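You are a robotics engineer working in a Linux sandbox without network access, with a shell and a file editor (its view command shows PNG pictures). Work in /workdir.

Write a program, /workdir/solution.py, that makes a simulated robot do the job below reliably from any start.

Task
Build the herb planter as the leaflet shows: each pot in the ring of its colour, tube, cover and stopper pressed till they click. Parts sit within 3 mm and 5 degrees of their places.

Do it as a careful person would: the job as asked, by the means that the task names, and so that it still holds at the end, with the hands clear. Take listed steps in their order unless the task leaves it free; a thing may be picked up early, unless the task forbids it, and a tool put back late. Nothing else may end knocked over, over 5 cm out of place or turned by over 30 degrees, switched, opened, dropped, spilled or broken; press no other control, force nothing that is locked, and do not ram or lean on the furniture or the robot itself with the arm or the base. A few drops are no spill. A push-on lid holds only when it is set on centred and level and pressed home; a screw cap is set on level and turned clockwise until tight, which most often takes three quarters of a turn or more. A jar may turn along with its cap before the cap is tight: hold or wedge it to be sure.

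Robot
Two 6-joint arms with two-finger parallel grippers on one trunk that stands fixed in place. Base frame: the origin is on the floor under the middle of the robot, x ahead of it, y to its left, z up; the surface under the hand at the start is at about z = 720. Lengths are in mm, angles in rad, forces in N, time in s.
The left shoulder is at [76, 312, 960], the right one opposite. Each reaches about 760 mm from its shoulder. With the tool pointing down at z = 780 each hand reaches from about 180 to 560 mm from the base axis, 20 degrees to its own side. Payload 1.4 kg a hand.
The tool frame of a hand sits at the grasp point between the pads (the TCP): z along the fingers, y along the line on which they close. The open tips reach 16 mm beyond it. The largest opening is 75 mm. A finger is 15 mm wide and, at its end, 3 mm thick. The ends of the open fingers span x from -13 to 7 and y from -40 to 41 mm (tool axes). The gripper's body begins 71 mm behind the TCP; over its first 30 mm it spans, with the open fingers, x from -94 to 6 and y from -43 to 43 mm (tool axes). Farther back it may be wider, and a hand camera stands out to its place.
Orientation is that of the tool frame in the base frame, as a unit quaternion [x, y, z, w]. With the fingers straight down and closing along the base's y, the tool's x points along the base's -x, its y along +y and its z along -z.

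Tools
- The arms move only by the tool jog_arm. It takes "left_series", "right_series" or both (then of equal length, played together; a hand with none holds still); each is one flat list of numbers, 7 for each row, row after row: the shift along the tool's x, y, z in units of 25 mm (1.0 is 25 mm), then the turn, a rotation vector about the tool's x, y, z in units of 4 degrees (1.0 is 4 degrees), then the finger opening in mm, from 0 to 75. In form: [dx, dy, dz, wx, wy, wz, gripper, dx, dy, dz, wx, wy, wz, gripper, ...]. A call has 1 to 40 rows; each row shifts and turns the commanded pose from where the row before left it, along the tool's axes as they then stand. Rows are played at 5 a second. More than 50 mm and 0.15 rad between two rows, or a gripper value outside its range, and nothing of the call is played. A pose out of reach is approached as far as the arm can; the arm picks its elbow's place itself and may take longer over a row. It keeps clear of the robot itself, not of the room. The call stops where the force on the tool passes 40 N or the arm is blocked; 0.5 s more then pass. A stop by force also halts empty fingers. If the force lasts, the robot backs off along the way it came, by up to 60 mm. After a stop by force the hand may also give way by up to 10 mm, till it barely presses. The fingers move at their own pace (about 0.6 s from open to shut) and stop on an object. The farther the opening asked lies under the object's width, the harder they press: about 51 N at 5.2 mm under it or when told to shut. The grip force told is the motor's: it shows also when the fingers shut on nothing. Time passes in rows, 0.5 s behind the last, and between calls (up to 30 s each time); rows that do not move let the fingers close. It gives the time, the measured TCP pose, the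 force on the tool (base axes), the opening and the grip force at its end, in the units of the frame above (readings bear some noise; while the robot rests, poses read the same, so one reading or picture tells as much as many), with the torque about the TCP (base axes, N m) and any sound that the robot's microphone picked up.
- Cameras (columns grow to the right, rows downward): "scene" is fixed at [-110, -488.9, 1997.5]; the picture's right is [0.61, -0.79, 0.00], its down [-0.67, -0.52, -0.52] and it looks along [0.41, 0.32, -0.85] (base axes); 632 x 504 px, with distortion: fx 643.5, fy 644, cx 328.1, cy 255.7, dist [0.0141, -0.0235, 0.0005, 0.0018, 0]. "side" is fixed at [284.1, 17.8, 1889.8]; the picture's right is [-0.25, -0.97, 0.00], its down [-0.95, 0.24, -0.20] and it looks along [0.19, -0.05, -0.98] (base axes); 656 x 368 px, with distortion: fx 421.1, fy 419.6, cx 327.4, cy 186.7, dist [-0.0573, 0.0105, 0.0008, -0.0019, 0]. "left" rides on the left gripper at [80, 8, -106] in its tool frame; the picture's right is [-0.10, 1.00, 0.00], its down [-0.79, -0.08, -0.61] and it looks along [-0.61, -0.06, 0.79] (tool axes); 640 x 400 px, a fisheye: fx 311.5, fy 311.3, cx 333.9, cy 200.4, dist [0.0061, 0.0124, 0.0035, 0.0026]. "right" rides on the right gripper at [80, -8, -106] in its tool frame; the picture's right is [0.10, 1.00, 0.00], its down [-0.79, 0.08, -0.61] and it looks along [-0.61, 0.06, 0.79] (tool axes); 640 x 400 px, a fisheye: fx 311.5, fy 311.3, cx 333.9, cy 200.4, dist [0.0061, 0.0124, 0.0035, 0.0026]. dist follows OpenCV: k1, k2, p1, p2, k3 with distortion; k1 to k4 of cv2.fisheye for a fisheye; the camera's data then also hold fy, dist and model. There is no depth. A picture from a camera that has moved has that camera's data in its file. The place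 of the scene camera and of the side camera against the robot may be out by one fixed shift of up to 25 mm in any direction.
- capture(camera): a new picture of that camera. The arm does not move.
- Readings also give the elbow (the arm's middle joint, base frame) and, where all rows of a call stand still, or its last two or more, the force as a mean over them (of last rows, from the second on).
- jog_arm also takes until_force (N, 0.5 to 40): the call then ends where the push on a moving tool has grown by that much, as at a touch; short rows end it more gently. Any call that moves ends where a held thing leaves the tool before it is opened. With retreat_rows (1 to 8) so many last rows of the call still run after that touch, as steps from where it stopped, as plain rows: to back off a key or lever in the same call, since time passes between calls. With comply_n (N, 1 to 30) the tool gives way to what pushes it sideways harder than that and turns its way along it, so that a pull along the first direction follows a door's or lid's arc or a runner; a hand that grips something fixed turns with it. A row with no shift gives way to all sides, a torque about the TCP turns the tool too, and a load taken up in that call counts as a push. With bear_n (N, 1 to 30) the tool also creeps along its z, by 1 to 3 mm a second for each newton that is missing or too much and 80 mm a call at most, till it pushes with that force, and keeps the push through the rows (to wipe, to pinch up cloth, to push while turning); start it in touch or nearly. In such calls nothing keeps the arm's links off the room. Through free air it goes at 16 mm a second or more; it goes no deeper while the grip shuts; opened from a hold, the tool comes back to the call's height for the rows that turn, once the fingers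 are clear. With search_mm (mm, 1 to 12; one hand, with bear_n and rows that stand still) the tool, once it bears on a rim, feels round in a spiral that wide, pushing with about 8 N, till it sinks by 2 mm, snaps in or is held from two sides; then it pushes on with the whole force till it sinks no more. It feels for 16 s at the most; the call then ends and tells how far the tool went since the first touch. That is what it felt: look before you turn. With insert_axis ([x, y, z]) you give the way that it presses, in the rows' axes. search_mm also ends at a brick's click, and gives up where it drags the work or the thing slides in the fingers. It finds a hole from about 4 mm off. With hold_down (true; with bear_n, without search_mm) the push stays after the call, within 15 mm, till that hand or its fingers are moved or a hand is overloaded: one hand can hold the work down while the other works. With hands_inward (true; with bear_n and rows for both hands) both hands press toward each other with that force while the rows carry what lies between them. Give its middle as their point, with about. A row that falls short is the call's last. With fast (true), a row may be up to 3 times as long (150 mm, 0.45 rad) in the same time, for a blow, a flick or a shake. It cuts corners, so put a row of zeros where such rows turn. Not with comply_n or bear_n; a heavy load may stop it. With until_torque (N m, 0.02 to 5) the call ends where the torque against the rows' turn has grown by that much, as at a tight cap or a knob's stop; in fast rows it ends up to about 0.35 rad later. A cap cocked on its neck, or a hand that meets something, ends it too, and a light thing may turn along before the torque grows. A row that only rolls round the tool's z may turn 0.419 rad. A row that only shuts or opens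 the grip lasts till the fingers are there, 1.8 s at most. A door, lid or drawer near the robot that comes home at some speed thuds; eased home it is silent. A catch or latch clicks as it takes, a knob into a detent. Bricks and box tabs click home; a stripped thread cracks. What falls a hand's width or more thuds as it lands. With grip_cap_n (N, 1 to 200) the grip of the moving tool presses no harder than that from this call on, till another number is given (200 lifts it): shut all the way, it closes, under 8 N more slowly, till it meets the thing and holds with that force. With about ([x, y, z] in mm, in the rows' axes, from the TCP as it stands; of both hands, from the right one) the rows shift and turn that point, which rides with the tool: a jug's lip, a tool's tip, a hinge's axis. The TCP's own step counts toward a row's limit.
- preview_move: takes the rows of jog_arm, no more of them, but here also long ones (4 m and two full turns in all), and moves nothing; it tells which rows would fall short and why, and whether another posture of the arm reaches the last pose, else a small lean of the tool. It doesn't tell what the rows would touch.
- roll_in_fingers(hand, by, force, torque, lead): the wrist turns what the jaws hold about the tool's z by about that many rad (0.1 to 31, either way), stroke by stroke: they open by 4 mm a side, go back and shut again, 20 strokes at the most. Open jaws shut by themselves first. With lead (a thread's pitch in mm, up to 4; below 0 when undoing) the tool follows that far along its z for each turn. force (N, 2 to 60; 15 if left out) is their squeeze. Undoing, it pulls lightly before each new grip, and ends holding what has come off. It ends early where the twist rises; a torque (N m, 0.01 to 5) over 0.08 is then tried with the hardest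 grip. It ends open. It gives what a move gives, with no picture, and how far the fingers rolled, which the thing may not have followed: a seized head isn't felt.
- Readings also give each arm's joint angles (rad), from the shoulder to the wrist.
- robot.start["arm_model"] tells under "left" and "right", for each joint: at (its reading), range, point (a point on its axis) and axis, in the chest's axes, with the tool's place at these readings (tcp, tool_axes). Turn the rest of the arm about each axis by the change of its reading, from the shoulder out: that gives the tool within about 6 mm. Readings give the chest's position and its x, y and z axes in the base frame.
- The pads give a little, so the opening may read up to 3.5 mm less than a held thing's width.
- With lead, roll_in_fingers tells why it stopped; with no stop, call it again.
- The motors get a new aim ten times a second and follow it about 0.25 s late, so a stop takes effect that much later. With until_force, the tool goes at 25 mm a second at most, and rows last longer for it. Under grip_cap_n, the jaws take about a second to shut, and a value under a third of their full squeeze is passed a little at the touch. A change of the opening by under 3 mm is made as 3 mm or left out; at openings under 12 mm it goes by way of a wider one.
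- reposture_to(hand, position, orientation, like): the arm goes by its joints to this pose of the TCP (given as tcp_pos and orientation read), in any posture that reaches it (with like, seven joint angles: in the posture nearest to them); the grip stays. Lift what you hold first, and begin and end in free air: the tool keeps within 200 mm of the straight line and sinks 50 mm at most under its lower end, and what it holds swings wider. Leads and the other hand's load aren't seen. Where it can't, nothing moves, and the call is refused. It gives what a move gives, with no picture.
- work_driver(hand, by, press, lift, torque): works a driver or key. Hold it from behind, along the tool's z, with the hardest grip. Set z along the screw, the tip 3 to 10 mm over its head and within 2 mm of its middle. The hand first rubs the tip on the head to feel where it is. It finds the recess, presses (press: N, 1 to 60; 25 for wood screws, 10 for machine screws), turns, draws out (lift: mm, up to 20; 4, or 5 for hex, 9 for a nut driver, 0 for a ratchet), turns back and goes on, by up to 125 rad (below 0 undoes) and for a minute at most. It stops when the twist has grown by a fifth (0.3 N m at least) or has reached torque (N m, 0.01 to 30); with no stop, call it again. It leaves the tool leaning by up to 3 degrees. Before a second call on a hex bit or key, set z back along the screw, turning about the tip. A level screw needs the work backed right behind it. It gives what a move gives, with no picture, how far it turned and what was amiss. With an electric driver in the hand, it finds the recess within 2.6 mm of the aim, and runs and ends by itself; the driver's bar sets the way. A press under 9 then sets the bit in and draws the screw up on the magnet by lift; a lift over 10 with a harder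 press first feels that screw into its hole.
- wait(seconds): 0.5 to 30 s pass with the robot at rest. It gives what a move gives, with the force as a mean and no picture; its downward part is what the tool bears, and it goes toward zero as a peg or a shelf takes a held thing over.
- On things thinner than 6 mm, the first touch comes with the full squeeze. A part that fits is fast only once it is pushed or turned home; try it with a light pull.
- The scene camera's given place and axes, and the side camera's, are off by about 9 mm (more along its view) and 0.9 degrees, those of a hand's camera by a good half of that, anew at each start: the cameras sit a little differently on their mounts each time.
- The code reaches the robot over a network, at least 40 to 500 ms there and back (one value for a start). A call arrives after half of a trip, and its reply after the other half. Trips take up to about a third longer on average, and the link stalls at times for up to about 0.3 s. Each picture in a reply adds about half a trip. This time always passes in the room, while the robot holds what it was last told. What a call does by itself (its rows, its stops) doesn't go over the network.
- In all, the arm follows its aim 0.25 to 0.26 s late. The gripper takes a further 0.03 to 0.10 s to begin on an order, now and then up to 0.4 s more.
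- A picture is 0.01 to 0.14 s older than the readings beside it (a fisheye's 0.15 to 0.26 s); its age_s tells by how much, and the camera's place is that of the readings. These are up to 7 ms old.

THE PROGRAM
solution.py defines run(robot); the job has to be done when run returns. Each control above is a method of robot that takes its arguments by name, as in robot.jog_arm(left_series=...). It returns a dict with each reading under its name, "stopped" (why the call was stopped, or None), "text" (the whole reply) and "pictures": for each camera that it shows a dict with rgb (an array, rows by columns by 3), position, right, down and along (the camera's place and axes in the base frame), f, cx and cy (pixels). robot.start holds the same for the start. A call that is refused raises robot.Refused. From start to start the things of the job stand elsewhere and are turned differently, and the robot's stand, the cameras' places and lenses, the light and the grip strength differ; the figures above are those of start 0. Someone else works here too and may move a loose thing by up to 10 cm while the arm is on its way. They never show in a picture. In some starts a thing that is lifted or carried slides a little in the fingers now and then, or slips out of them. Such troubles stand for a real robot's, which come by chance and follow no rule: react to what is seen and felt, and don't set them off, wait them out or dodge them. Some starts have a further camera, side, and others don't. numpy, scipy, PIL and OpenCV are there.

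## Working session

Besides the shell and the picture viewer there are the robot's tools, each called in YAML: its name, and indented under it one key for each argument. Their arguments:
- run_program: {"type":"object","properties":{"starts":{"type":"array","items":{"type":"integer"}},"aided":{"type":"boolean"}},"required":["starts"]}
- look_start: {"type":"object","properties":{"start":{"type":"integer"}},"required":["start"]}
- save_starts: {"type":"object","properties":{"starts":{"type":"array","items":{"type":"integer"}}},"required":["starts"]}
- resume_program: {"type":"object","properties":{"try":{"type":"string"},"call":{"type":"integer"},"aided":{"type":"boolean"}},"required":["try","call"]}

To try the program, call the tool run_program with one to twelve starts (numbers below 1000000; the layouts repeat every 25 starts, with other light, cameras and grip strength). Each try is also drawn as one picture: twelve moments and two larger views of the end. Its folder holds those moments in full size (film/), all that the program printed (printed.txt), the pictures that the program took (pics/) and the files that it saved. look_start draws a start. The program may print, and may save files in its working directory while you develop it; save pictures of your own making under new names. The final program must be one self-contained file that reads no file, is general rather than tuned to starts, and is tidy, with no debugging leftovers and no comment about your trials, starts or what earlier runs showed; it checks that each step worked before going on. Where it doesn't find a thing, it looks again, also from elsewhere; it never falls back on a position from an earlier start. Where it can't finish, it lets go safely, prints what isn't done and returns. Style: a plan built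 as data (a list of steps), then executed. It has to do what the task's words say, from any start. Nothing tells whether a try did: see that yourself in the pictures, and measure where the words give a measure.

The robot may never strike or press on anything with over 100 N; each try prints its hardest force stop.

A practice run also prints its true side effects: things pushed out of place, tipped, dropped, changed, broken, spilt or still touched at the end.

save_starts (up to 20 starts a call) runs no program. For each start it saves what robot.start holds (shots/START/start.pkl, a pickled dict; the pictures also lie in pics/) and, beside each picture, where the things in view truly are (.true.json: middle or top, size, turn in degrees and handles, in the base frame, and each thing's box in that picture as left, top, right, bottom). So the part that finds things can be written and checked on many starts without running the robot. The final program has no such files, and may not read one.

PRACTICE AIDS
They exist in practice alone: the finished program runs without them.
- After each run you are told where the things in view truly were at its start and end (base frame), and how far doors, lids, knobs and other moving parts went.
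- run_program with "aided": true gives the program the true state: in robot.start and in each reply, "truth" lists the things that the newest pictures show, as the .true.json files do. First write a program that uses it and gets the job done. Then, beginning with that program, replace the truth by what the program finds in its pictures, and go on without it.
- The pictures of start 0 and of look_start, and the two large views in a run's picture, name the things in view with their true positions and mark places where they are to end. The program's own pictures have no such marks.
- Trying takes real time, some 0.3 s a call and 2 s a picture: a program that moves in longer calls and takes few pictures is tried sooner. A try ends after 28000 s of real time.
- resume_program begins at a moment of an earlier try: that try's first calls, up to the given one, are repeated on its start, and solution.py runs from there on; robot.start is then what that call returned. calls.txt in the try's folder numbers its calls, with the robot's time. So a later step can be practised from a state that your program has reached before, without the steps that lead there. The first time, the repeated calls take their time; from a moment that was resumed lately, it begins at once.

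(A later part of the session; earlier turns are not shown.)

View /workdir/v/a.jpg

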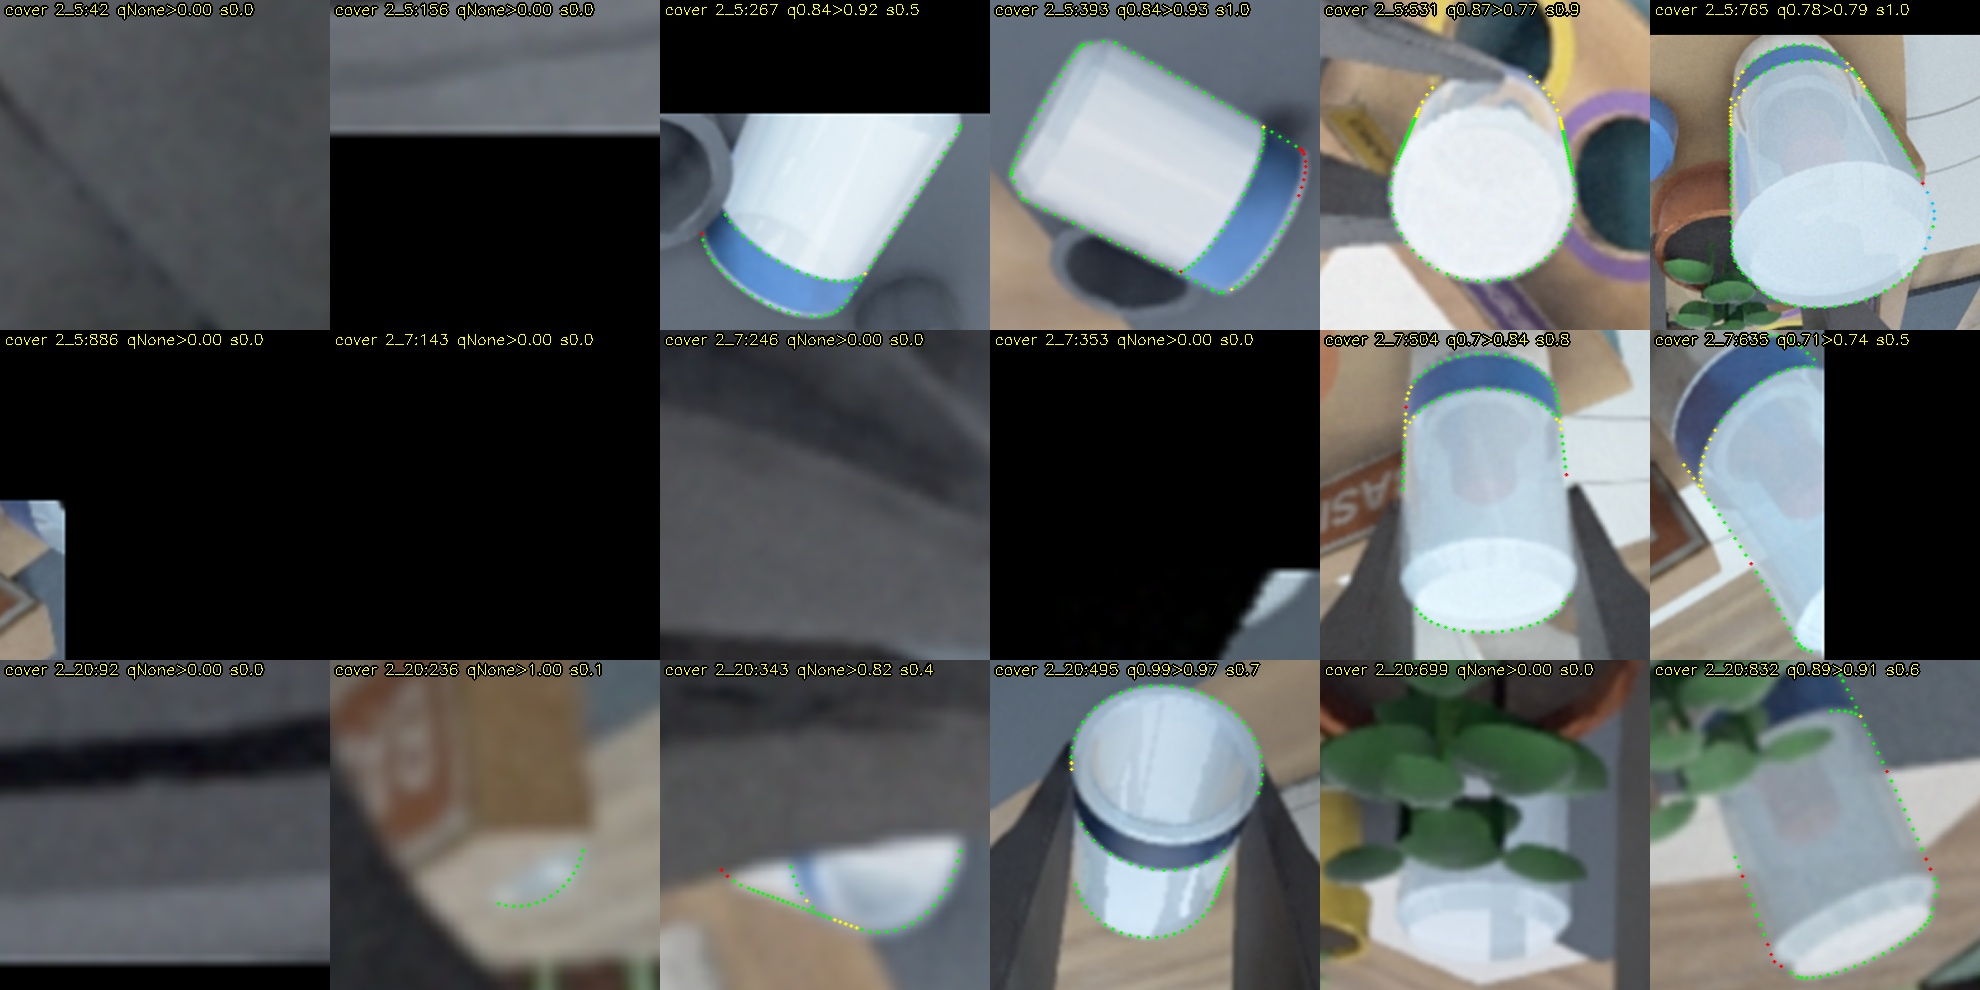

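```bash
cd /workdir && wc -l src/*.py && cat src/p1_geom.py src/p2_shapes.py
```

```text
   170 src/p1_geom.py
   271 src/p2_shapes.py
   180 src/p3_vision.py
   351 src/p4_scene.py
   155 src/p5_arm.py
   226 src/p6_plan.py
   283 src/p7_hands.py
   439 src/p8_job.py
    41 src/p9_run.py
  2116 total
"""Build the herb planter of the leaflet with two soft arms and their hand cameras.

Lengths are in mm and angles in rad, unless a name says degrees.  A pose is a 4x4 matrix, a twist is
(shift, rotation vector).  PLAN at the end of the file lists the steps; run() executes them.
"""
import itertools
from collections import namedtuple
from functools import cached_property

import cv2
import numpy as np
from scipy.spatial import ConvexHull
from scipy.spatial.transform import Rotation

# ----------------------------------------------------------------------------------------------- geometry

DEG = np.pi / 180
X, Y, Z = np.eye(3)
DOWN = np.diag([-1.0, 1.0, -1.0, 1.0])
TABLE = 720.0


def trace(*words):
    pass


def rot(v):
    return cv2.Rodrigues(np.asarray(v, float).reshape(3))[0]


def pose(p=(0, 0, 0), R=None):
    T = np.eye(4)
    T[:3, 3] = p
    if R is not None:
        T[:3, :3] = R
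    return T


def shift(x=0.0, y=0.0, z=0.0):
    return pose((x, y, z))


def turn(axis, angle):
    return pose(R=rot(axis * angle))


def inv(T):
    return pose(-T[:3, :3].T @ T[:3, 3], T[:3, :3].T)


def apply(T, points):
    return np.asarray(points) @ T[:3, :3].T + T[:3, 3]


def norm(v):
    return np.sqrt(np.sum(np.square(v), axis=-1))


def unit(v):
    return np.asarray(v) / (norm(v)[..., None] + 1e-12)


def twist(x):
    return pose(x[:3], rot(x[3:]))


def untwist(T):
    return np.r_[T[:3, 3], Rotation.from_matrix(T[:3, :3]).as_rotvec()]


def adjoint(T):
    """Matrix that takes a twist given in the frame T into the frame that T is given in."""
    A = np.zeros((6, 6))
    A[:3, :3] = A[3:, 3:] = T[:3, :3]
    A[:3, 3:] = np.cross(T[:3, 3], T[:3, :3].T).T
    return A


def spread(mm, degrees, frame=None):
    """Covariance of a twist, from standard deviations along and about the axes of a frame."""
    C = np.diag(np.r_[np.ones(3) * mm, np.ones(3) * degrees * DEG] ** 2)
    return C if frame is None else adjoint(frame) @ C @ adjoint(frame).T


def angle_between(a, b):
    return float(np.arccos(np.clip(unit(a) @ unit(b), -1, 1)))


def wrap(angle):
    return (angle + np.pi) % (2 * np.pi) - np.pi


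def yaw_of(T):
    return float(np.arctan2(T[1, 0], T[0, 0]))


def spun_like(T, model):
    """The pose T, spun about its own z till it is nearest to a model pose."""
    R = T[:3, :3].T @ model[:3, :3]
    return T @ turn(Z, np.arctan2(R[1, 0] - R[0, 1], R[0, 0] + R[1, 1]))


def ramp(x, low, high):
    return np.clip((x - low) / (high - low), 0, 1)


def tool_pose(point, heading, lean):
    """Tool at a point, its fingers leaning from straight down toward a heading."""
    return pose(point) @ turn(Z, heading) @ turn(Y, -lean) @ DOWN


# --------------------------------------------------------------------------------------------- kinematics

SIDE = {"left": 1, "right": -1}
LINKS = (((60, 300, 960), Z), ((20, 0, 0), Y), ((0, 0, 264), Y), ((245, 0, 60), Y), ((0, 0, -74), X), ((0, 0, 0), Z))
FLANGE = shift(-44, 0, -166.3) @ DOWN
JOINT_LOW = np.array([-2.0, -1.535, 0.035 - np.pi / 2, -1.535 - np.pi / 2, -1.535, -2.059])
JOINT_HIGH = np.array([2.0, 2.059, 3.054 - np.pi / 2, 1.535 - np.pi / 2, 1.535, 2.059])


def joints_from_reading(side, q):
    return np.array([-side * q[0], q[1], q[3] - np.pi / 2, q[4] - np.pi / 2, side * (q[5] - np.pi / 2), side * q[6]])


def reading_from_joints(side, q):
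    return [-side * q[0], q[1], 0.0, q[2] + np.pi / 2, q[3] + np.pi / 2, side * q[4] + np.pi / 2, side * q[5]]


def link_frames(side, q):
    T, frames = np.eye(4), []
    for ((x, y, z), axis), angle in zip(LINKS, q):
        T = T @ pose((x, y * side, z), rot(axis * angle))
        frames.append(T)
    return frames


def forward(side, q):
    return link_frames(side, q)[-1] @ FLANGE


def joint_twists(side, q):
    """Base-frame twist of each joint, one to a column."""
    frames = link_frames(side, q)
    axes = np.array([T[:3, :3] @ axis for T, (_, axis) in zip(frames, LINKS)])
    return np.vstack([np.cross([T[:3, 3] for T in frames], axes).T, axes.T])


def inverse(side, T):
    """Joint angles for a tool pose or a stack of them; NaN where the arm is too short."""
    R = T[..., :3, :3]
    wrist = T[..., :3, 3] - 166.3 * R[..., 2] - 44 * R[..., 0] - [60, 300 * side, 960]
    base = np.arctan2(wrist[..., 1], wrist[..., 0])
    c, s = np.cos(base)[..., None], np.sin(base)[..., None]
    radial, across = c * R[..., 0, :] + s * R[..., 1, :], c * R[..., 1, :] - s * R[..., 0, :]
    pitch = np.arctan2(-radial[..., 2], -R[..., 2, 2])
    r = norm(wrist[..., :2]) - 20 + 74 * np.sin(pitch)
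    z = wrist[..., 2] + 74 * np.cos(pitch)
    upper, lower, span = 264, np.hypot(245, 60), np.hypot(r, z)
    span = np.where((span > 120) & (span < upper + lower - 1), span, np.nan)
    shoulder = np.arctan2(r, z) - np.arccos((upper**2 + span**2 - lower**2) / (2 * upper * span))
    elbow = np.pi - np.arccos((upper**2 + lower**2 - span**2) / (2 * upper * lower)) - np.arctan2(245, 60)
    return np.stack([base, shoulder, elbow, pitch - shoulder - elbow, np.arcsin(np.clip(across[..., 2], -1, 1)),
                     np.arctan2(-across[..., 0], across[..., 1])], -1)


def joint_margin(q):
    """Angle left to the nearest joint limit; negative for a pose out of reach."""
    return np.nan_to_num(np.minimum(q - JOINT_LOW, JOINT_HIGH - q).min(-1), nan=-1.0)


# ------------------------------------------------------------------------------------------------- shapes

# Hue, its half width (degrees), saturation range and brightness range (relative to the gripper's grey).
COLOURS = {
    "teal": (164, 24, 0.07, 9, 0.1, 99), "blue": (137, 16, 0.33, 9, 0.3, 99), "purple": (70, 34, 0.18, 9, 0.2, 99),
    "orange": (-32, 18, 0.42, 9, 0.2, 99), "yellow": (-80, 18, 0.45, 9, 0.2, 99), "wood": (-53, 28, 0.12, 1.1, 0.3, 99),
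    "red": (3, 20, 0.40, 9, 0.2, 99), "slate": (125, 80, 0.04, 0.42, 0.2, 2.2), "white": (0, 360, -1, 0.26, 1.7, 99),
    "grey": (0, 360, -1, 0.40, 0.1, 1.9),
}
COLOUR_INDEX = {name: i for i, name in enumerate(COLOURS)}
COLOUR_TABLE = np.array(list(COLOURS.values()), np.float32)
SHADED_TABLE = COLOUR_TABLE * np.array([1, 1.3, 0.6, 1.2, 0.4, 1], np.float32)

# Columns of an edge table: point, tangent, direction away from the coloured side, normals of the two faces
# that meet there (the same one twice for a mark on a face), colour indices of these faces.
POINT, TANGENT, OUT, FACE, OTHER, COLOUR, OTHER_COLOUR = (*(slice(i, i + 3) for i in range(0, 15, 3)), 15, 16)


def edge_table(points, tangent, out, face, other, *colours):
    table = np.empty((len(points), 17))
    for column, value in zip((POINT, TANGENT, OUT, FACE, OTHER), (points, tangent, out, face, other)):
        table[:, column] = value
    table[:, COLOUR:] = [COLOUR_INDEX[colour] for colour in colours]
    return table


def along(a, b, step):
    a, b = np.asarray(a, float), np.asarray(b, float)
    n = max(1, int(norm(b - a) / step))
    return a + (np.arange(n)[:, None] + 0.5) / n * (b - a)


def straight_edge(a, b, face, other, colour, step, out=None):
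    out = unit(np.add(face, other)) if out is None else out
    return edge_table(along(a, b, step), unit(np.subtract(b, a)), out, face, other, colour)


def round_edge(centre, radius, out, face, other, colour, step, other_colour=None):
    """Circle about z; the three directions are given as (radial, axial)."""
    a = np.linspace(0, 2 * np.pi, max(12, int(2 * np.pi * radius / step)), endpoint=False)
    radial = np.stack([np.cos(a), np.sin(a), 0 * a], 1)
    directions = [radial * r + Z * z for r, z in (out, face, other)]
    return edge_table(centre + radius * radial, np.cross(Z, radial), *directions, colour, other_colour or colour)


def box(xs, ys, zs):
    return np.array(list(itertools.product(xs, ys, zs)), float)


def box_edges(xs, ys, zs, colour, step):
    corners = box(xs, ys, zs)
    edges = []
    for a, b in itertools.combinations(corners, 2):
        if np.count_nonzero(a != b) == 1:
            faces = np.diag(np.sign(a - corners.mean(0)))[a == b]
            edges.append(straight_edge(a, b, *faces, colour, step))
    return edges


def frustum(z0, r0, z1, r1, sides=16):
    a = np.linspace(0, 2 * np.pi, sides, endpoint=False)
    return np.vstack([np.stack([r * np.cos(a), r * np.sin(a), z + 0 * a], 1) for z, r in ((z0, r0), (z1, r1))])


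class Shape:
    """A union of convex pieces, with the edges that a camera can see on it.

    The key (colour, point, radius) is a patch by which to spot it.  Each rest (pose, yaws) is a way in which it
    can stand or lie on the plane z = 0, with the turns about the vertical that look different.  A stubby shape has
    much the same outline either way up, so its shading counts too.
    """

    stubby = False

    def __init__(self, pieces, edges=(), key=None, rests=()):
        self.key, self.rests = key, rests
        self.edges = np.vstack(edges) if len(edges) else np.empty((0, 17))
        self.pieces = pieces
        self.corners = np.vstack(pieces)
        self.centre = (self.corners.min(0) + self.corners.max(0)) / 2
        self.radius = norm(self.corners - self.centre).max()
        planes = [np.unique(ConvexHull(piece).equations.round(5), axis=0) for piece in pieces]
        self.planes = np.array([np.resize(p, (max(map(len, planes)), 4)) for p in planes])

    def surface(self, step):
        """Points on the surface, about a step apart."""
        points = [self.corners]
        for piece in self.pieces:
            for a, b, c in piece[ConvexHull(piece).simplices]:
                n = int(max(norm(b - a), norm(c - a), norm(c - b)) / step * 1.5) + 1
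                points.append([a + (b - a) * i / n + (c - a) * j / n for i in range(n + 1) for j in range(n + 1 - i)])
        points = np.vstack(points)
        return points[np.unique(np.round(points / step), axis=0, return_index=True)[1]]

    @cached_property
    def points(self):
        return self.surface(max(6, self.radius / 9))

    def distance(self, points):
        heights = points @ self.planes[..., :3].reshape(-1, 3).T + self.planes[..., 3].ravel()
        return heights.reshape(*points.shape[:-1], *self.planes.shape[:2]).max(-1).min(-1)

    def crossings(self, eye, points, grow=0.0):
        """Fractions of the way from the eye to each point at which the ray passes each face inward and enters each piece."""
        normals = self.planes[..., :3]
        rate = ((points - eye) @ normals.reshape(-1, 3).T).reshape(len(points), *normals.shape[:2]) + 1e-9
        t = (grow - normals @ eye - self.planes[..., 3]) / rate
        faces = np.where(rate < 0, t, 0)
        enter, leave = faces.max(-1), np.where(rate > 0, t, np.inf).min(-1)
        return faces, np.where(enter < leave, enter, np.inf)

    def first_hit(self, eye, points, grow=0.0):
        return self.crossings(eye, points, grow)[1].min(-1)

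    def normals_seen(self, eye, points):
        faces, pieces = self.crossings(eye, points)
        piece = pieces.argmin(-1)
        return self.planes[piece, faces[np.arange(len(points)), piece].argmax(-1), :3] * np.isfinite(pieces).any(-1)[:, None]

    def outline(self, eye):
        view = unit(eye - self.edges[:, POINT])
        a, b = (np.sum(view * self.edges[:, column], 1) for column in (FACE, OTHER))
        shown = np.where(a == b, a > 0.17, a * b < 0)
        edges = self.edges[shown]
        edges[:, COLOUR] = np.where(a[shown] > 0, edges[:, COLOUR], edges[:, OTHER_COLOUR])
        return edges

    def unhidden_outline(self, eye):
        edges = self.outline(eye)
        hit = self.first_hit(eye, edges[:, POINT] + edges[:, OUT])
        mark = np.all(edges[:, FACE] == edges[:, OTHER], 1)
        return edges[np.where(mark, hit > 0.97, np.isinf(hit))]


class Lathe(Shape):
    """A round part: a profile of (height, radius, colour of the stretch above) about z."""

    def __init__(self, profile, key, extra_pieces=(), extra_edges=(), step=2.0, stands_on_top=False):
        self.height = profile[-1][0]
        self.stubby = self.height < 2 * max(r for _, r, _ in profile)
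        ring = np.array([(0, 0)] + [(r, z) for z, r, _ in profile] + [(0, self.height)], float)
        normals = unit(np.diff(ring, axis=0)[:, ::-1] * [1, -1])
        pieces, edges, walls = list(extra_pieces), list(extra_edges), []
        for i, (z, r, tint) in enumerate(profile):
            below, above = normals[i], normals[i + 1]
            bend = below[0] * above[1] - below[1] * above[0]
            if bend > 0.1:
                edges.append(round_edge(Z * z, r, unit(below + above), below, above, profile[max(0, i - 1)][2], step, tint))
            if i + 1 < len(profile) and profile[i + 1][0] > z:
                z1, r1, _ = profile[i + 1]
                pieces.append(frustum(z, r, z1, r1))
                if z1 - z > 2.5:
                    walls += [(*p, *above, COLOUR_INDEX[tint]) for p in along((r, z), (r1, z1), step)]
        self.walls = np.array(walls * 2)
        self.sides = np.repeat([1, -1], len(walls))
        rests = [(np.eye(4), [0.0])] + [(shift(z=self.height) @ turn(Y, np.pi), [0.0])] * stands_on_top
        hull = ConvexHull(ring)
        for ends, (nr, nz, offset) in zip(hull.simplices, hull.equations):
            if nr > 0.5 and np.ptp(ring[ends, 1]) > 0.4 * self.height:
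                rests.append((shift(z=-offset) @ turn(Y, np.arctan2(nr, -nz)), np.arange(0, 360, 10) * DEG))
        super().__init__(pieces, edges, key, rests)

    def outline(self, eye):
        r, z, nr, nz, colour = self.walls.T
        cosine = (r - nz * (eye[2] - z) / nr) / (norm(eye[:2]) + 1e-6)
        a = np.arctan2(eye[1], eye[0]) + self.sides * np.arccos(np.clip(cosine, -1, 1))
        c, s = np.cos(a), np.sin(a)
        n = np.stack([nr * c, nr * s, nz], 1)
        walls = np.column_stack([r * c, r * s, z, -nz * c, -nz * s, nr, n, n, -n, colour, colour])
        return np.vstack([super().outline(eye), walls[np.abs(cosine) < 0.98]])


DECK_THICKNESS, DECK_LIP = 16.0, 8.0
PLANTER_HEIGHT = 70.0
RINGS = {"orange": (-48, -16), "purple": (19, -16), "yellow": (86, -16)}
TUBE_HOLE, STOPPER_HOLE = (-100, 22), (-100, -28)


def deck_shape():
    edges = []
    for colour, (x, y) in RINGS.items():
        edges.append(round_edge((x, y, 0), 31, (1, 0), (0, 1), (0, 1), colour, 5))
        edges.append(round_edge((x, y, 0), 23.5, (-1, 0), (0, 1), (0, 1), colour, 5))
    for (x, y), radius in ((TUBE_HOLE, 13.3), (STOPPER_HOLE, 10.3)):
        edges.append(round_edge((x, y, 0), radius, (-1, 0), (0, 1), (0, 1), "wood", 3))
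    corners = np.array([(-125, -58, 0), (125, -58, 0), (125, 58, 0), (-125, 58, 0)], float)
    for a, b in zip(corners, np.roll(corners, -1, 0)):
        out = np.cross(unit(b - a), Z)
        edges.append(straight_edge(a, b, Z, out, "wood", 7))
    plate, rail = box((-125, 125), (-58, 58), (DECK_LIP - DECK_THICKNESS, 0)), box((-78, 120), (40, 54), (0, 26.5))
    lip = box((-118, 118), (-51, 51), (-DECK_THICKNESS, 0))
    return Shape([plate, rail, lip], edges, ("purple", (*RINGS["purple"], 0), 31),
                 [(shift(z=DECK_THICKNESS), np.arange(0, 360, 4) * DEG)])


def planter_shape():
    xs, ys, zs = (-125, 125), (-58, 58), (0, PLANTER_HEIGHT)
    walls = [box(xs, (s * 52, s * 58), zs) for s in (1, -1)] + [box((s * 119, s * 125), ys, zs) for s in (1, -1)]
    return Shape(walls + [box(xs, ys, (0, 3))], box_edges(xs, ys, zs, "teal", 6), ("teal", (0, 0, 50), 50),
                 [(np.eye(4), np.arange(-178, 2, 4) * DEG)])


def board_shape():
    size = (-135, 135), (-160, 160), (0, 10)
    return Shape([box(*size)], box_edges(*size, "slate", 10), ("slate", (0, 0, 10), 130),
                 [(np.eye(4), np.arange(-132, -45, 3) * DEG)])


def pot_shape(colour):
    profile = [(0, 19, colour), (42, 23, colour), (42, 27, colour), (60.3, 27, colour)]
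    plant = [frustum(60, 12, 76, 22, 8), frustum(76, 22, 94, 16, 8)]
    soil = round_edge(Z * 60.3, 23.9, (-1, 0), (0, 1), (0, 1), colour, 4)
    return Lathe(profile, (colour, (0, 0, 30), 22), plant, [soil], step=3)


def tube_shape():
    profile = [(0, 11), (2.2, 13), (60, 13), (60, 16), (75, 16), (75, 13), (85, 13), (86, 12)]
    return Lathe([(z, r, "white") for z, r in profile], ("white", (0, 0, 43), 13))


def cover_shape():
    profile = [(0, 16.6, "white"), (0.4, 17, "blue"), (10.5, 17, "white"), (45, 17, "white"), (49, 14, "white")]
    band = round_edge(Z * 10.5, 17, (0, 1), (1, 0), (1, 0), "blue", 2)
    return Lathe(profile, ("blue", (0, 0, 6), 16), extra_edges=[band], stands_on_top=True)


def stopper_shape():
    profile = [(0, 8.7), (1.3, 10), (9.3, 10), (9.3, 13.5), (21, 13.5), (23, 11)]
    return Lathe([(z, r, "blue") for z, r in profile], ("blue", (0, 0, 14), 11), stands_on_top=True)


def float_shape():
    cork = [(0, 7.7, "wood"), (0.8, 8.5, "wood"), (35.3, 8.5, "wood"), (38, 6, "wood")]
    profile = cork + [(38, 3, "red"), (84, 3, "red"), (84, 7, "red"), (96.5, 7, "red"), (98, 5.5, "red")]
    return Lathe(profile, ("red", (0, 0, 91), 7))


def cups_shape():
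    """The two low holders that stand on the parts board, in its frame."""
    return Shape([apply(shift(x, 80), frustum(10, radius, 28, radius)) for x, radius in ((0, 13), (93, 19))])


def finger_pieces(side):
    """One finger, with the middle of its pad at the origin and its back toward side * y."""
    levels = [(16, -6, 5.2, 0, 2.7), (-13.5, -31, 7.3, 0.7, 6.4), (-43, -56, 8, 2.3, 18), (-57, -68, 8, 3, 18)]
    slabs = [box((x0, x1), (side * y0, side * y1), (z,)) for z, x0, x1, y0, y1 in levels]
    return [np.vstack(pair) for pair in zip(slabs, slabs[1:])]


def open_fingers_shape(opening):
    """The edges that a hand camera sees of its own open fingers."""
    outer = [(5.24, 2.74, 16.13), (7.24, 6.33, -13.49), (8.13, 17.83, -43.2)]
    inner = [(4.77, 0.11, 15.96), (-5.75, 0.07, 15.96), (-18.34, 0.0, 1.28), (-42.29, 1.39, -27.0)]
    edges = []
    for side in (1, -1):
        for line, out, step in ((outer, Y * side, 2.5), (inner, -Y * side, 2.5), ([inner[0], outer[0]], Z, 0.7)):
            line = (np.array(line) + Y * opening / 2) * [1, side, 1]
            edges += [straight_edge(a, b, X, -X, "grey", step, out)[1:-1] for a, b in zip(line, line[1:])]
    shape = Shape([box((-1, 1), (-1, 1), (-1, 1))], edges)
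    shape.unhidden_outline = lambda eye: shape.edges
    return shape


FINGERS = {side: Shape(finger_pieces(side)) for side in (1, -1)}
PALM = Shape([box((-10, 9), (-43, 43), (-72, -50)), box((-94, -60), (-43, 43), (-72, -45)),
              box((-94, 8), (-43, 43), (-82, -60)), apply(shift(-44), frustum(-200, 33, -80, 33, 8))])
CAMERA_MOUNT = Shape([box((64, 104), (-24, 24), (-136, -92)), box((-20, 80), (-20, 20), (-140, -112))])

FOREARM = Shape([np.vstack([box((-35, 35), (-38, 38), (-35, 35)), box((215, 275), (-35, 35), (30, 90))])])
WRIST = Shape([box((-35, 35), (-38, 38), (-105, 30))])
```

```bash
cd /workdir && cat src/p5_arm.py
```

```text
# ------------------------------------------------------------------------------------------ moving the arms

STIFFNESS = np.array([80.0, 80.0, 80.0, 10.0, 10.0, 10.0]) * 1000
FRICTION_LAG = np.array([0.33, 1.25, 0.85, 0.8, 0.62, 0.6]) * DEG
ALL_JOINTS, SIDEWAYS_JOINTS = np.ones(6, bool), np.array([1, 0, 0, 0, 1, 1], bool)


class Trouble(Exception):
    """A step did not go as planned; it may be tried again."""


class Driver:
    """Commands the arms joint by joint, through the robot's rows of tool steps, and keeps the scene's readings."""

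    def __init__(self, robot, scene):
        self.robot, self.scene = robot, scene
        self.reply, self.clicks, self.resting = None, 0, True
        self.leads = {arm: np.array([FRICTION_LAG, -FRICTION_LAG]) for arm in scene.arms}
        self.read(robot.start)
        for arm in scene.arms:
            arm.command, arm.grip = arm.joints, float(np.clip(arm.opening, 0, 75))

    def read(self, reply):
        self.reply = reply
        self.clicks += any(sound in str(reply.get("heard")) for sound in ("snap", "click"))
        if reply.get("heard") or reply.get("stopped"):
            trace("heard/stopped", reply.get("heard"), reply.get("stopped"))
        self.restore()

    def restore(self):
        for arm in self.scene.arms:
            self.scene.follow(arm, joints_from_reading(arm.side, self.reply[arm.name + "_joint angles"]))
            arm.opening = float(self.reply[arm.name + "_gripper_width"])

    def rest(self):
        """Wait till the arms have come to a stand."""
        for _ in range(0 if self.resting else 3):
            before = np.array([arm.joints for arm in self.scene.arms])
            self.read(self.robot.wait(seconds=0.6))
            if np.abs(before - [arm.joints for arm in self.scene.arms]).max() < 0.3 * DEG:
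                break
        self.resting = True

    def look(self, arm):
        self.restore()
        self.rest()
        return Picture(self.robot.capture(camera=arm.name)["pictures"][arm.name], arm)

    def send(self, arm, aims, speed=36.0, **options):
        """Command a sequence of joint angles, each in as few rows as the speed (mm a row) allows."""
        path, self.resting = [arm.command], False
        for aim in aims:
            aim, start = np.clip(aim, JOINT_LOW + 0.02, JOINT_HIGH - 0.02), path[-1]
            for count in itertools.count(1):
                points = [start + (aim - start) * i / count for i in range(count + 1)]
                poses = [forward(arm.side, q) for q in points]
                steps = np.array([untwist(inv(a) @ b) for a, b in zip(poses, poses[1:])])
                if max(norm(steps[:, :3]).max() / speed, norm(steps[:, 3:]).max() / min(0.14, speed / 200)) <= 1:
                    break
            path += points[1:]
        for first in range(0, len(path) - 1, 40):
            poses = [forward(arm.side, q) for q in path[first:first + 41]]
            rows = [np.r_[untwist(inv(a) @ b) / np.repeat([25, 4 * DEG], 3), arm.grip] for a, b in zip(poses, poses[1:])]
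            self.read(self.robot.jog_arm(**{arm.name + "_series": np.ravel(rows).tolist()}, **options))
            arm.command = path[min(first + 40, len(path) - 1)]
            if self.reply["stopped"] or "out of reach" in self.reply["text"]:
                self.resume(arm)
                return False
        return True

    def must_send(self, arm, aims, speed=36.0):
        if not self.send(arm, aims, speed):
            raise Trouble(f"the {arm.name} arm was stopped on its way")

    def resume(self, arm):
        """After a call that ended early, command the arm to stay where it is."""
        reply, name = self.reply, arm.name
        try:
            self.read(self.robot.reposture_to(hand=name, position=list(reply[name + "_tcp_pos"]),
                                              orientation=list(reply[name + "_orientation"]),
                                              like=[float(a) for a in reading_from_joints(arm.side, arm.joints)]))
        except self.robot.Refused:
            pass
        arm.command = joints_from_reading(arm.side, reply[name + "_joint angles"])

    def lead(self, arm, motion):
        """The angles by which commands must lie ahead of joints that move in the given directions."""
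        forth, back = self.leads[arm]
        return (forth + back) / 2 + (forth - back) / 2 * np.clip(motion / (0.15 * DEG), -1, 1)

    def travel(self, arm, aims, speed=36.0, pause=0):
        """Pass through joint readings, leading each joint by the angle that its friction holds it back."""
        commands = [aim + self.lead(arm, aim - last) for last, aim in zip([arm.joints, *aims], aims)]
        self.must_send(arm, commands + commands[-1:] * pause, speed)

    def straight(self, arm, start, end, speed=12.0):
        """Move the tool along a line."""
        step = untwist(inv(start) @ end)
        count = int(max(norm(step[:3]) / speed, norm(step[3:]) * 200 / speed)) + 1
        aims = arm.reading_for(np.array([start @ twist(step * (i + 1) / count) for i in range(count)]))
        aims = aims[joint_margin(aims) > 0]
        if len(aims):
            self.travel(arm, list(aims), speed + 15, pause=1)

    def settle(self, arm, target, way, points, tolerance, tries=4, joints=ALL_JOINTS):
        """Bring points of the tool to their places by short run-ups from one side, learning each joint's lead."""
        goal = arm.reading_for(target)
        run_up = goal - arm.reading_for(pose(-8 * way) @ target)
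        if np.isnan(run_up).any():
            raise Trouble(f"the {arm.name} arm cannot reach")
        sign = np.where(run_up >= -0.05 * DEG, 1, -1)
        run_up = sign * np.clip(np.abs(run_up), 0.7 * DEG, 3 * DEG)
        moving, side = ALL_JOINTS, ((sign < 0) * 1, np.arange(6))
        for _ in range(tries):
            back, lead = goal - run_up + self.lead(arm, -sign), self.lead(arm, sign)
            aims = [back, back, goal - run_up / 2 + lead, goal + lead, goal + lead]
            self.must_send(arm, [np.where(moving, aim, arm.command) for aim in aims])
            self.rest()
            error = goal - arm.joints
            lead = lead + 0.55 * np.clip(error, -DEG, DEG) * moving
            self.leads[arm][side] = np.clip(lead, sign * FRICTION_LAG - 1.2 * DEG, sign * FRICTION_LAG + 1.2 * DEG)
            miss = apply(target, points) - apply(forward(arm.side, goal - error * joints + arm.correction), points)
            trace("settle", arm.name, np.degrees(error), miss.ravel()[:3])
            if norm(miss - 0.5 * np.multiply.outer(miss @ way, way)).max() < tolerance and np.abs(error * joints).max() < 0.8 * DEG:
                break
            moving = joints & (np.abs(error) > np.array([0.06, 0.13, 0.15, 0.15, 0.12, 0.2]) * DEG)

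    def plunge(self, arm, target, above, below):
        """Come straight down through a pose in one smooth move.  The sideways joints stay as they were lined up."""
        aims = arm.reading_for(np.array([shift(z=z) @ target for z in np.linspace(above, -below, int(above + below) // 6)]))
        if np.isnan(aims).any():
            raise Trouble(f"the {arm.name} arm cannot reach")
        motion = aims[-1] - aims[0]
        commands = [aims[0] + self.lead(arm, -motion)] * 2 + [aim + self.lead(arm, motion) for aim in [*aims, aims[-1]]]
        self.must_send(arm, [np.where(SIDEWAYS_JOINTS, arm.command, command) for command in commands])
        self.rest()

    def push(self, arm, target, force=(0, 0, 0), point=(0, 0, 0)):
        """Command a pose plus the joint deflections that give a force (base axes) at a point of the tool."""
        wrench = np.r_[force, np.cross(apply(arm.tool, point), force)]
        aim = arm.reading_for(target) + joint_twists(arm.side, arm.joints).T @ wrench / STIFFNESS
        if np.isnan(aim).any():
            raise Trouble(f"the {arm.name} arm cannot reach")
        self.travel(arm, [aim], speed=8, pause=1)
        self.rest()

    def relax(self, arm):
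        """Let the arm stay where it is without pushing or pulling."""
        self.send(arm, [arm.joints + self.lead(arm, 0)], speed=12)

    def set_grip(self, arm, opening, force=200.0):
        arm.grip = float(np.clip(opening, 0, 75))
        self.send(arm, [arm.command] * (7 if force < 200 else 4), grip_cap_n=force)
```

```bash
cd /workdir && cat src/p7_hands.py
```

```text
# ------------------------------------------------------------------------------------ looking, taking, letting go

# Places (x, y, z), headings and leans (degrees) from which the left camera sees its half of the table.
SURVEY = (((300, 300, 930), 0, -10), ((420, 220, 900), -80, 0), ((420, 380, 900), 80, 0), ((450, 300, 890), 0, 10),
          ((330, 130, 920), -35, 0))
WIDER_SURVEY = (((520, 150, 930), -110, 10), ((560, 330, 940), 20, 35), ((380, 480, 930), 120, 0), ((400, 40, 960), 30, 5),
                ((260, 200, 930), -100, 0), ((520, 60, 960), -30, 40))


def backed_off(mm):
    return lambda tools: tools @ shift(z=-mm)


def raised(mm):
    return lambda tools: shift(z=mm) @ tools


class Hands:
    """What the two arms can do with any thing."""

    def __init__(self, robot, bodies):
        self.arms = [Arm("right"), Arm("left")]
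        self.scene = Scene(self.arms, bodies)
        self.driver, self.planner = Driver(robot, self.scene), Planner(self.scene)
        self.grasps, self.squeezes = {}, {}
        self.picture = self.taker = None
        self.front = np.inf  # the table is known to reach this near

    def other(self, arm):
        return self.arms[arm is self.arms[0]]

    def move(self, arm, tool):
        goal = arm.reading_for(tool)
        path = self.planner.path(arm, goal) if joint_margin(goal) > 0 else None
        if path is None:
            raise Trouble(f"the {arm.name} arm has no clear path")
        self.driver.travel(arm, path)

    def park(self, arm):
        home = station(arm, *HOME)
        if norm(arm.tool[:3, 3] - home[:3, 3]) > 40:
            self.move(arm, home)

    # ---- looking

    def observe(self, arm, *wanted):
        """Take a picture and follow all that it shows; tells how well the first wanted thing is seen, from 0 to 1."""
        self.picture = picture = self.driver.look(arm)
        marks = {}
        for body in sorted((body for body in self.scene.known() if not body.fixed), key=lambda body: body not in wanted):
            marks[body] = self.scene.track(picture, body)
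            if marks[body] is not None:
                body.misses = 0 if marks[body] else body.misses + 1
        trace("observe", arm.name, {b.name: m and round(float(m), 2) for b, m in marks.items() if m is not None or b in wanted})
        return marks.get(wanted[0]) or 0

    def sweep(self, arm, stations):
        self.park(self.other(arm))
        pictures = []
        for place in stations:
            goal = arm.reading_for(station(arm, *place))
            path = self.planner.path(arm, goal) if joint_margin(goal) > 0.05 else None
            if path:
                self.driver.travel(arm, path)
                pictures.append(self.driver.look(arm))
        return pictures

    def search(self, pictures, body, area=AREA):
        found = self.scene.search(pictures, body, area)
        self.driver.restore()
        body.misses *= not found
        trace("search", body.name, found, found and self.scene.where(body)[:3, 2:].T.ravel())
        return found

    def view(self, arm, body, used, distance, point=None, **wishes):
        """Bring a camera to where it sees a body well; False if there is no such place."""
        point = apply(self.scene.where(body), body.shape.centre) if point is None else point
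        path = self.planner.path_to_view(arm, point, distance, used, body, **wishes)
        if path:
            self.driver.travel(arm, path)
        return bool(path)

    def locate(self, body):
        """Make sure of a thing's pose from several sides; if it isn't there, look round for it in ever wider circles."""
        arms = sorted(self.arms, key=lambda arm: arm in self.grasps)
        if body.placed:
            centre = apply(self.scene.where(body), body.shape.centre)
            arms.sort(key=lambda arm: -arm.side * centre[1] + 2000 * (arm in self.grasps) - 900 * (arm is self.taker))
            self.park(arms[1])
            used, pictures, marks = [], [], []
            while len(used) < 3 and self.view(arms[0], body, used, 170 + body.shape.radius / 2):
                used.append(arms[0].tool)
                marks.append(self.observe(arms[0], body))
                pictures.append(self.picture)
                if sum(mark > (SURE if body.round and not body.parent else 0) for mark in marks) == 2:
                    return
            seen = any(marks) and not body.misses
            if seen and body.parent or self.search(pictures, body, centre[:2, None] + [-150, 150]) or seen:
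                return
        for stations, arm in itertools.product((SURVEY, WIDER_SURVEY), arms):
            if self.search(self.sweep(arm, stations), body):
                return
        raise Trouble(f"the {body.name} is not to be seen")

    # ---- taking

    def choices(self, arm, body, where, grasps, ways, without=(), needed=1.0):
        """The grasps, in all their spins, that an arm can use on a body at a pose; the best first."""
        if body.round and abs(where[2, 2]) < 0.7:
            where = where @ turn(Z, np.arctan2(where[2, 1], where[2, 0]))
        spins = SPINS if body.round else np.eye(4)[None]
        obstacles = self.planner.obstacles(arm, [body, self.other(arm), *without])
        found = []
        for grasp in grasps:
            tools = where @ spins @ grasp.tool
            tools = tools[np.abs(tools[:, 2, 1]) < 0.72]
            if len(tools):
                ratings = self.planner.rate(arm, tools, grasp.opening, obstacles, ways, needed)
                found += [Choice(rating - grasp.cost - 2 * abs(tool[2, 1]), arm, grasp, tool)
                          for rating, tool in zip(ratings, tools) if rating > -np.inf]
        return sorted(found, key=lambda choice: -choice.rating)

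    def pick_choices(self, arm, body, grasps, without=()):
        """How a body can be picked up: with the fingers wide open or, where there is no room for that, less so."""
        where = self.scene.where(body)
        cramped = narrowed(shallower(grasps, 2.5), 8, 1.5) if abs(where[2, 2]) < 0.7 else []
        return self.choices(arm, body, where, grasps + narrowed(grasps, 10, 0.9) + cramped, (backed_off(55), raised(60)), without)

    def place_choices(self, arm, body, where, rise, grasps=None):
        """How a body can be brought down to a pose: by some grasps, or as it is held now."""
        if grasps is None:
            held = self.grasps[arm]._replace(tool=inv(body.local))
            return self.choices(arm, body, where, narrowed([held], 6), (backed_off(20), raised(rise - 5)), needed=-0.5)
        return self.choices(arm, body, where, narrowed(grasps, 7), (backed_off(35), raised(rise + 5)), needed=2.0)

    def take(self, body, choice, squeeze):
        """Go to a body by sight and close the fingers on it."""
        arm, grasp, scene, driver = choice.arm, choice.grasp, self.scene, self.driver
        planned = choice.tool @ inv(grasp.tool)

        def target():
            now = scene.where(body)
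            if norm(now[:3, 3] - planned[:3, 3]) > 25 or angle_between(now[:3, 2], planned[:3, 2]) > 20 * DEG:
                raise Trouble(f"the {body.name} has moved")
            return (spun_like(now, planned) if body.round else now) @ grasp.tool

        arm.grip, self.taker = grasp.opening, arm
        self.move(arm, target() @ shift(z=-55))
        if not self.observe(arm, body):
            raise Trouble(f"the {body.name} is not before the fingers")
        driver.straight(arm, arm.tool, target() @ shift(z=-28))
        if not self.observe(arm, body) and body.misses:
            raise Trouble(f"the {body.name} is not before the fingers")
        for _ in range(3):
            driver.straight(arm, arm.tool, target() @ shift(z=-8))
            driver.settle(arm, target(), target()[:3, 2], PAD, 1.6)
            if not self.observe(arm, body) and body.misses:
                raise Trouble(f"the {body.name} is not between the fingers")
            miss = apply(inv(arm.tool) @ target(), PAD) - PAD
            trace("take miss", body.name, miss)
            if np.all(np.abs(miss) < (2, 2.5, 2)):
                break
        driver.set_grip(arm, 0, squeeze)
        trace("gripped", arm.opening, driver.reply[arm.name + "_grip_force"])
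        if not max(1.5, grasp.width - 5) < arm.opening < (grasp.width + grasp.opening) / 2:
            driver.set_grip(arm, grasp.opening)
            raise Trouble(f"the grip on the {body.name} failed")
        scene.attach(body, arm, (1, 3, 1), (4, 2, 4))
        scene.expect(body, inv(grasp.tool), PAD, (30, 0.3, 30), (1.5, 60, 1.5))
        self.grasps[arm], self.squeezes[body], self.taker = grasp, squeeze, None

    def lift(self, arm, mm):
        self.driver.straight(arm, arm.tool, shift(z=mm) @ arm.tool)

    def holds(self, arm):
        return arm in self.grasps and arm.opening > max(1.5, self.grasps[arm].width - 7)

    def check_hold(self, arm, body, *others):
        """Look at a body in the fingers, where it may have slid."""
        self.scene.loosen(body, body.freedom(1))
        seen = self.observe(arm, body, *others)
        trace("in hand", body.name, seen, untwist(self.grasps[arm].tool @ (spun_like(body.local, inv(self.grasps[arm].tool)) if body.round else body.local)))
        if not self.holds(arm):
            raise Trouble(f"the {body.name} has left the fingers")
        return seen

    def hand_over(self, body, grasps):
        """Pass a held body to the other hand, which takes it by one of the grasps; False if they cannot meet."""
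        giver = body.parent
        taker = self.other(giver)
        found = self.planner.meeting(body, giver, self.grasps[giver]._replace(tool=inv(body.local)), taker, grasps)
        if found is None:
            return False
        _, offer, choice = found
        trace("meeting", found[0], offer[:3].T.ravel(), choice.tool[:3].T.ravel())
        self.park(taker)
        self.move(giver, offer)
        self.check_hold(giver, body)
        self.take(body, choice._replace(tool=giver.tool @ inv(offer) @ choice.tool), self.squeezes[body])
        self.release(giver, body, (12,))
        self.park(giver)
        self.check_hold(taker, body)
        return True

    # ---- letting go

    def release(self, arm, body, slacks=(20, 13, 7)):
        """Open the fingers as far as there is room and draw them back."""
        width, obstacles = self.grasps.pop(arm).width, self.planner.obstacles(arm, [body])
        slack = next((slack for slack in slacks if self.planner.room(arm.tool[None], width + slack, obstacles)[0] > 2), slacks[-1])
        self.driver.relax(arm)
        self.driver.set_grip(arm, width + slack)
        self.scene.strain(arm)
        self.driver.straight(arm, arm.tool, arm.tool @ shift(z=-50))

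    def set_down(self, arm, body, where):
        """Lower a held body till it rests at about the given pose."""
        planned = self.place_choices(arm, body, where, 45)
        if not planned:
            raise Trouble(f"the {body.name} cannot be set down there")
        where = planned[0].tool @ body.local

        def tool(height):
            return shift(z=height) @ where @ inv(body.local)

        self.move(arm, tool(45))
        self.check_hold(arm, body)
        self.driver.straight(arm, arm.tool, tool(12))
        self.driver.straight(arm, tool(12), tool(-5), speed=5)
        self.driver.rest()
        self.scene.lay(body, where, 5)
        self.release(arm, body)

    def free_spots(self, body, attitude, near, keep_clear=()):
        """Poses in which a body with an attitude rests clear of all else on the table or a board, the nearest first."""
        scene = self.scene
        attitude = pose(-apply(attitude, body.shape.centre)) @ attitude
        points = apply(attitude, body.shape.points)
        obstacles = [(other.shape, scene.where(other)) for other in scene.known()
                     if other is not body and "board" not in other.name] + list(keep_clear)
        spots = box(np.arange(self.front + 45, 590, 15), np.arange(-500, 340, 15), (0,))
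        for spot in spots[np.argsort(norm(spots[:, :2] - near[:2]))]:
            support = scene.ground(spot + frustum(0, 32, 0, 0, 8))[0]
            if np.ptp(support) == 0 and scene.ground(points + spot)[0].max() <= support[0] < TABLE + 20:
                where = pose(spot + Z * (support[0] - points[:, 2].min())) @ attitude
                if self.planner.gaps(where[None], body.shape.points, obstacles, False)[0] > (25 if body.round else 8):
                    yield where

    def put_down(self, arm, keep_clear=()):
        """Set what a hand holds down on a free spot, in any way that it can rest."""
        body = self.planner.carried(arm)[0]
        slender = body.round and body.shape.height > 2.5 * body.shape.corners[:, 0].max()
        attitudes = [turn(Z, yaw) @ rest for rest, yaws in body.shape.rests[::-1 if slender else 1]
                     for yaw in yaws[::1 + len(yaws) // 8] if rest[2, 2] > -0.9]
        spots = [itertools.islice(self.free_spots(body, attitude, np.array([400, 260 * arm.side]), keep_clear), 0, 120, 12)
                 for attitude in attitudes]
        for where in itertools.chain.from_iterable(itertools.zip_longest(*spots)):
            if where is not None and self.place_choices(arm, body, where, 45):
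                self.park(self.other(arm))
                self.set_down(arm, body, where)
                return
        raise Trouble(f"there is no place to put the {body.name} down")

    def recover(self):
        """After trouble: note what has fallen out of a hand, and bring the hands into free air."""
        scene, driver = self.scene, self.driver
        driver.rest()
        for arm in list(self.grasps):
            carried = self.planner.carried(arm)
            if not carried:
                self.release(arm, None, (12,))
            elif not self.holds(arm):
                body, _ = carried[0], self.grasps.pop(arm)
                where = scene.where(body)
                point = apply(where, body.shape.centre)
                rest = spun_like(body.shape.rests[0][0], where)
                scene.lay(body, pose((*point[:2], scene.ground(point[None])[0][0])) @ rest, 10)
                body.misses = 1
                driver.set_grip(arm, 30)
        for arm in sorted(self.arms, key=lambda arm: arm in self.grasps):
            if self.planner.room(arm.tool[None], arm.opening, self.planner.obstacles(arm), 30.0)[0] < 25 or arm in self.grasps:
                driver.straight(arm, arm.tool, shift(z=45) @ arm.tool if arm in self.grasps else arm.tool @ shift(z=-45))
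```

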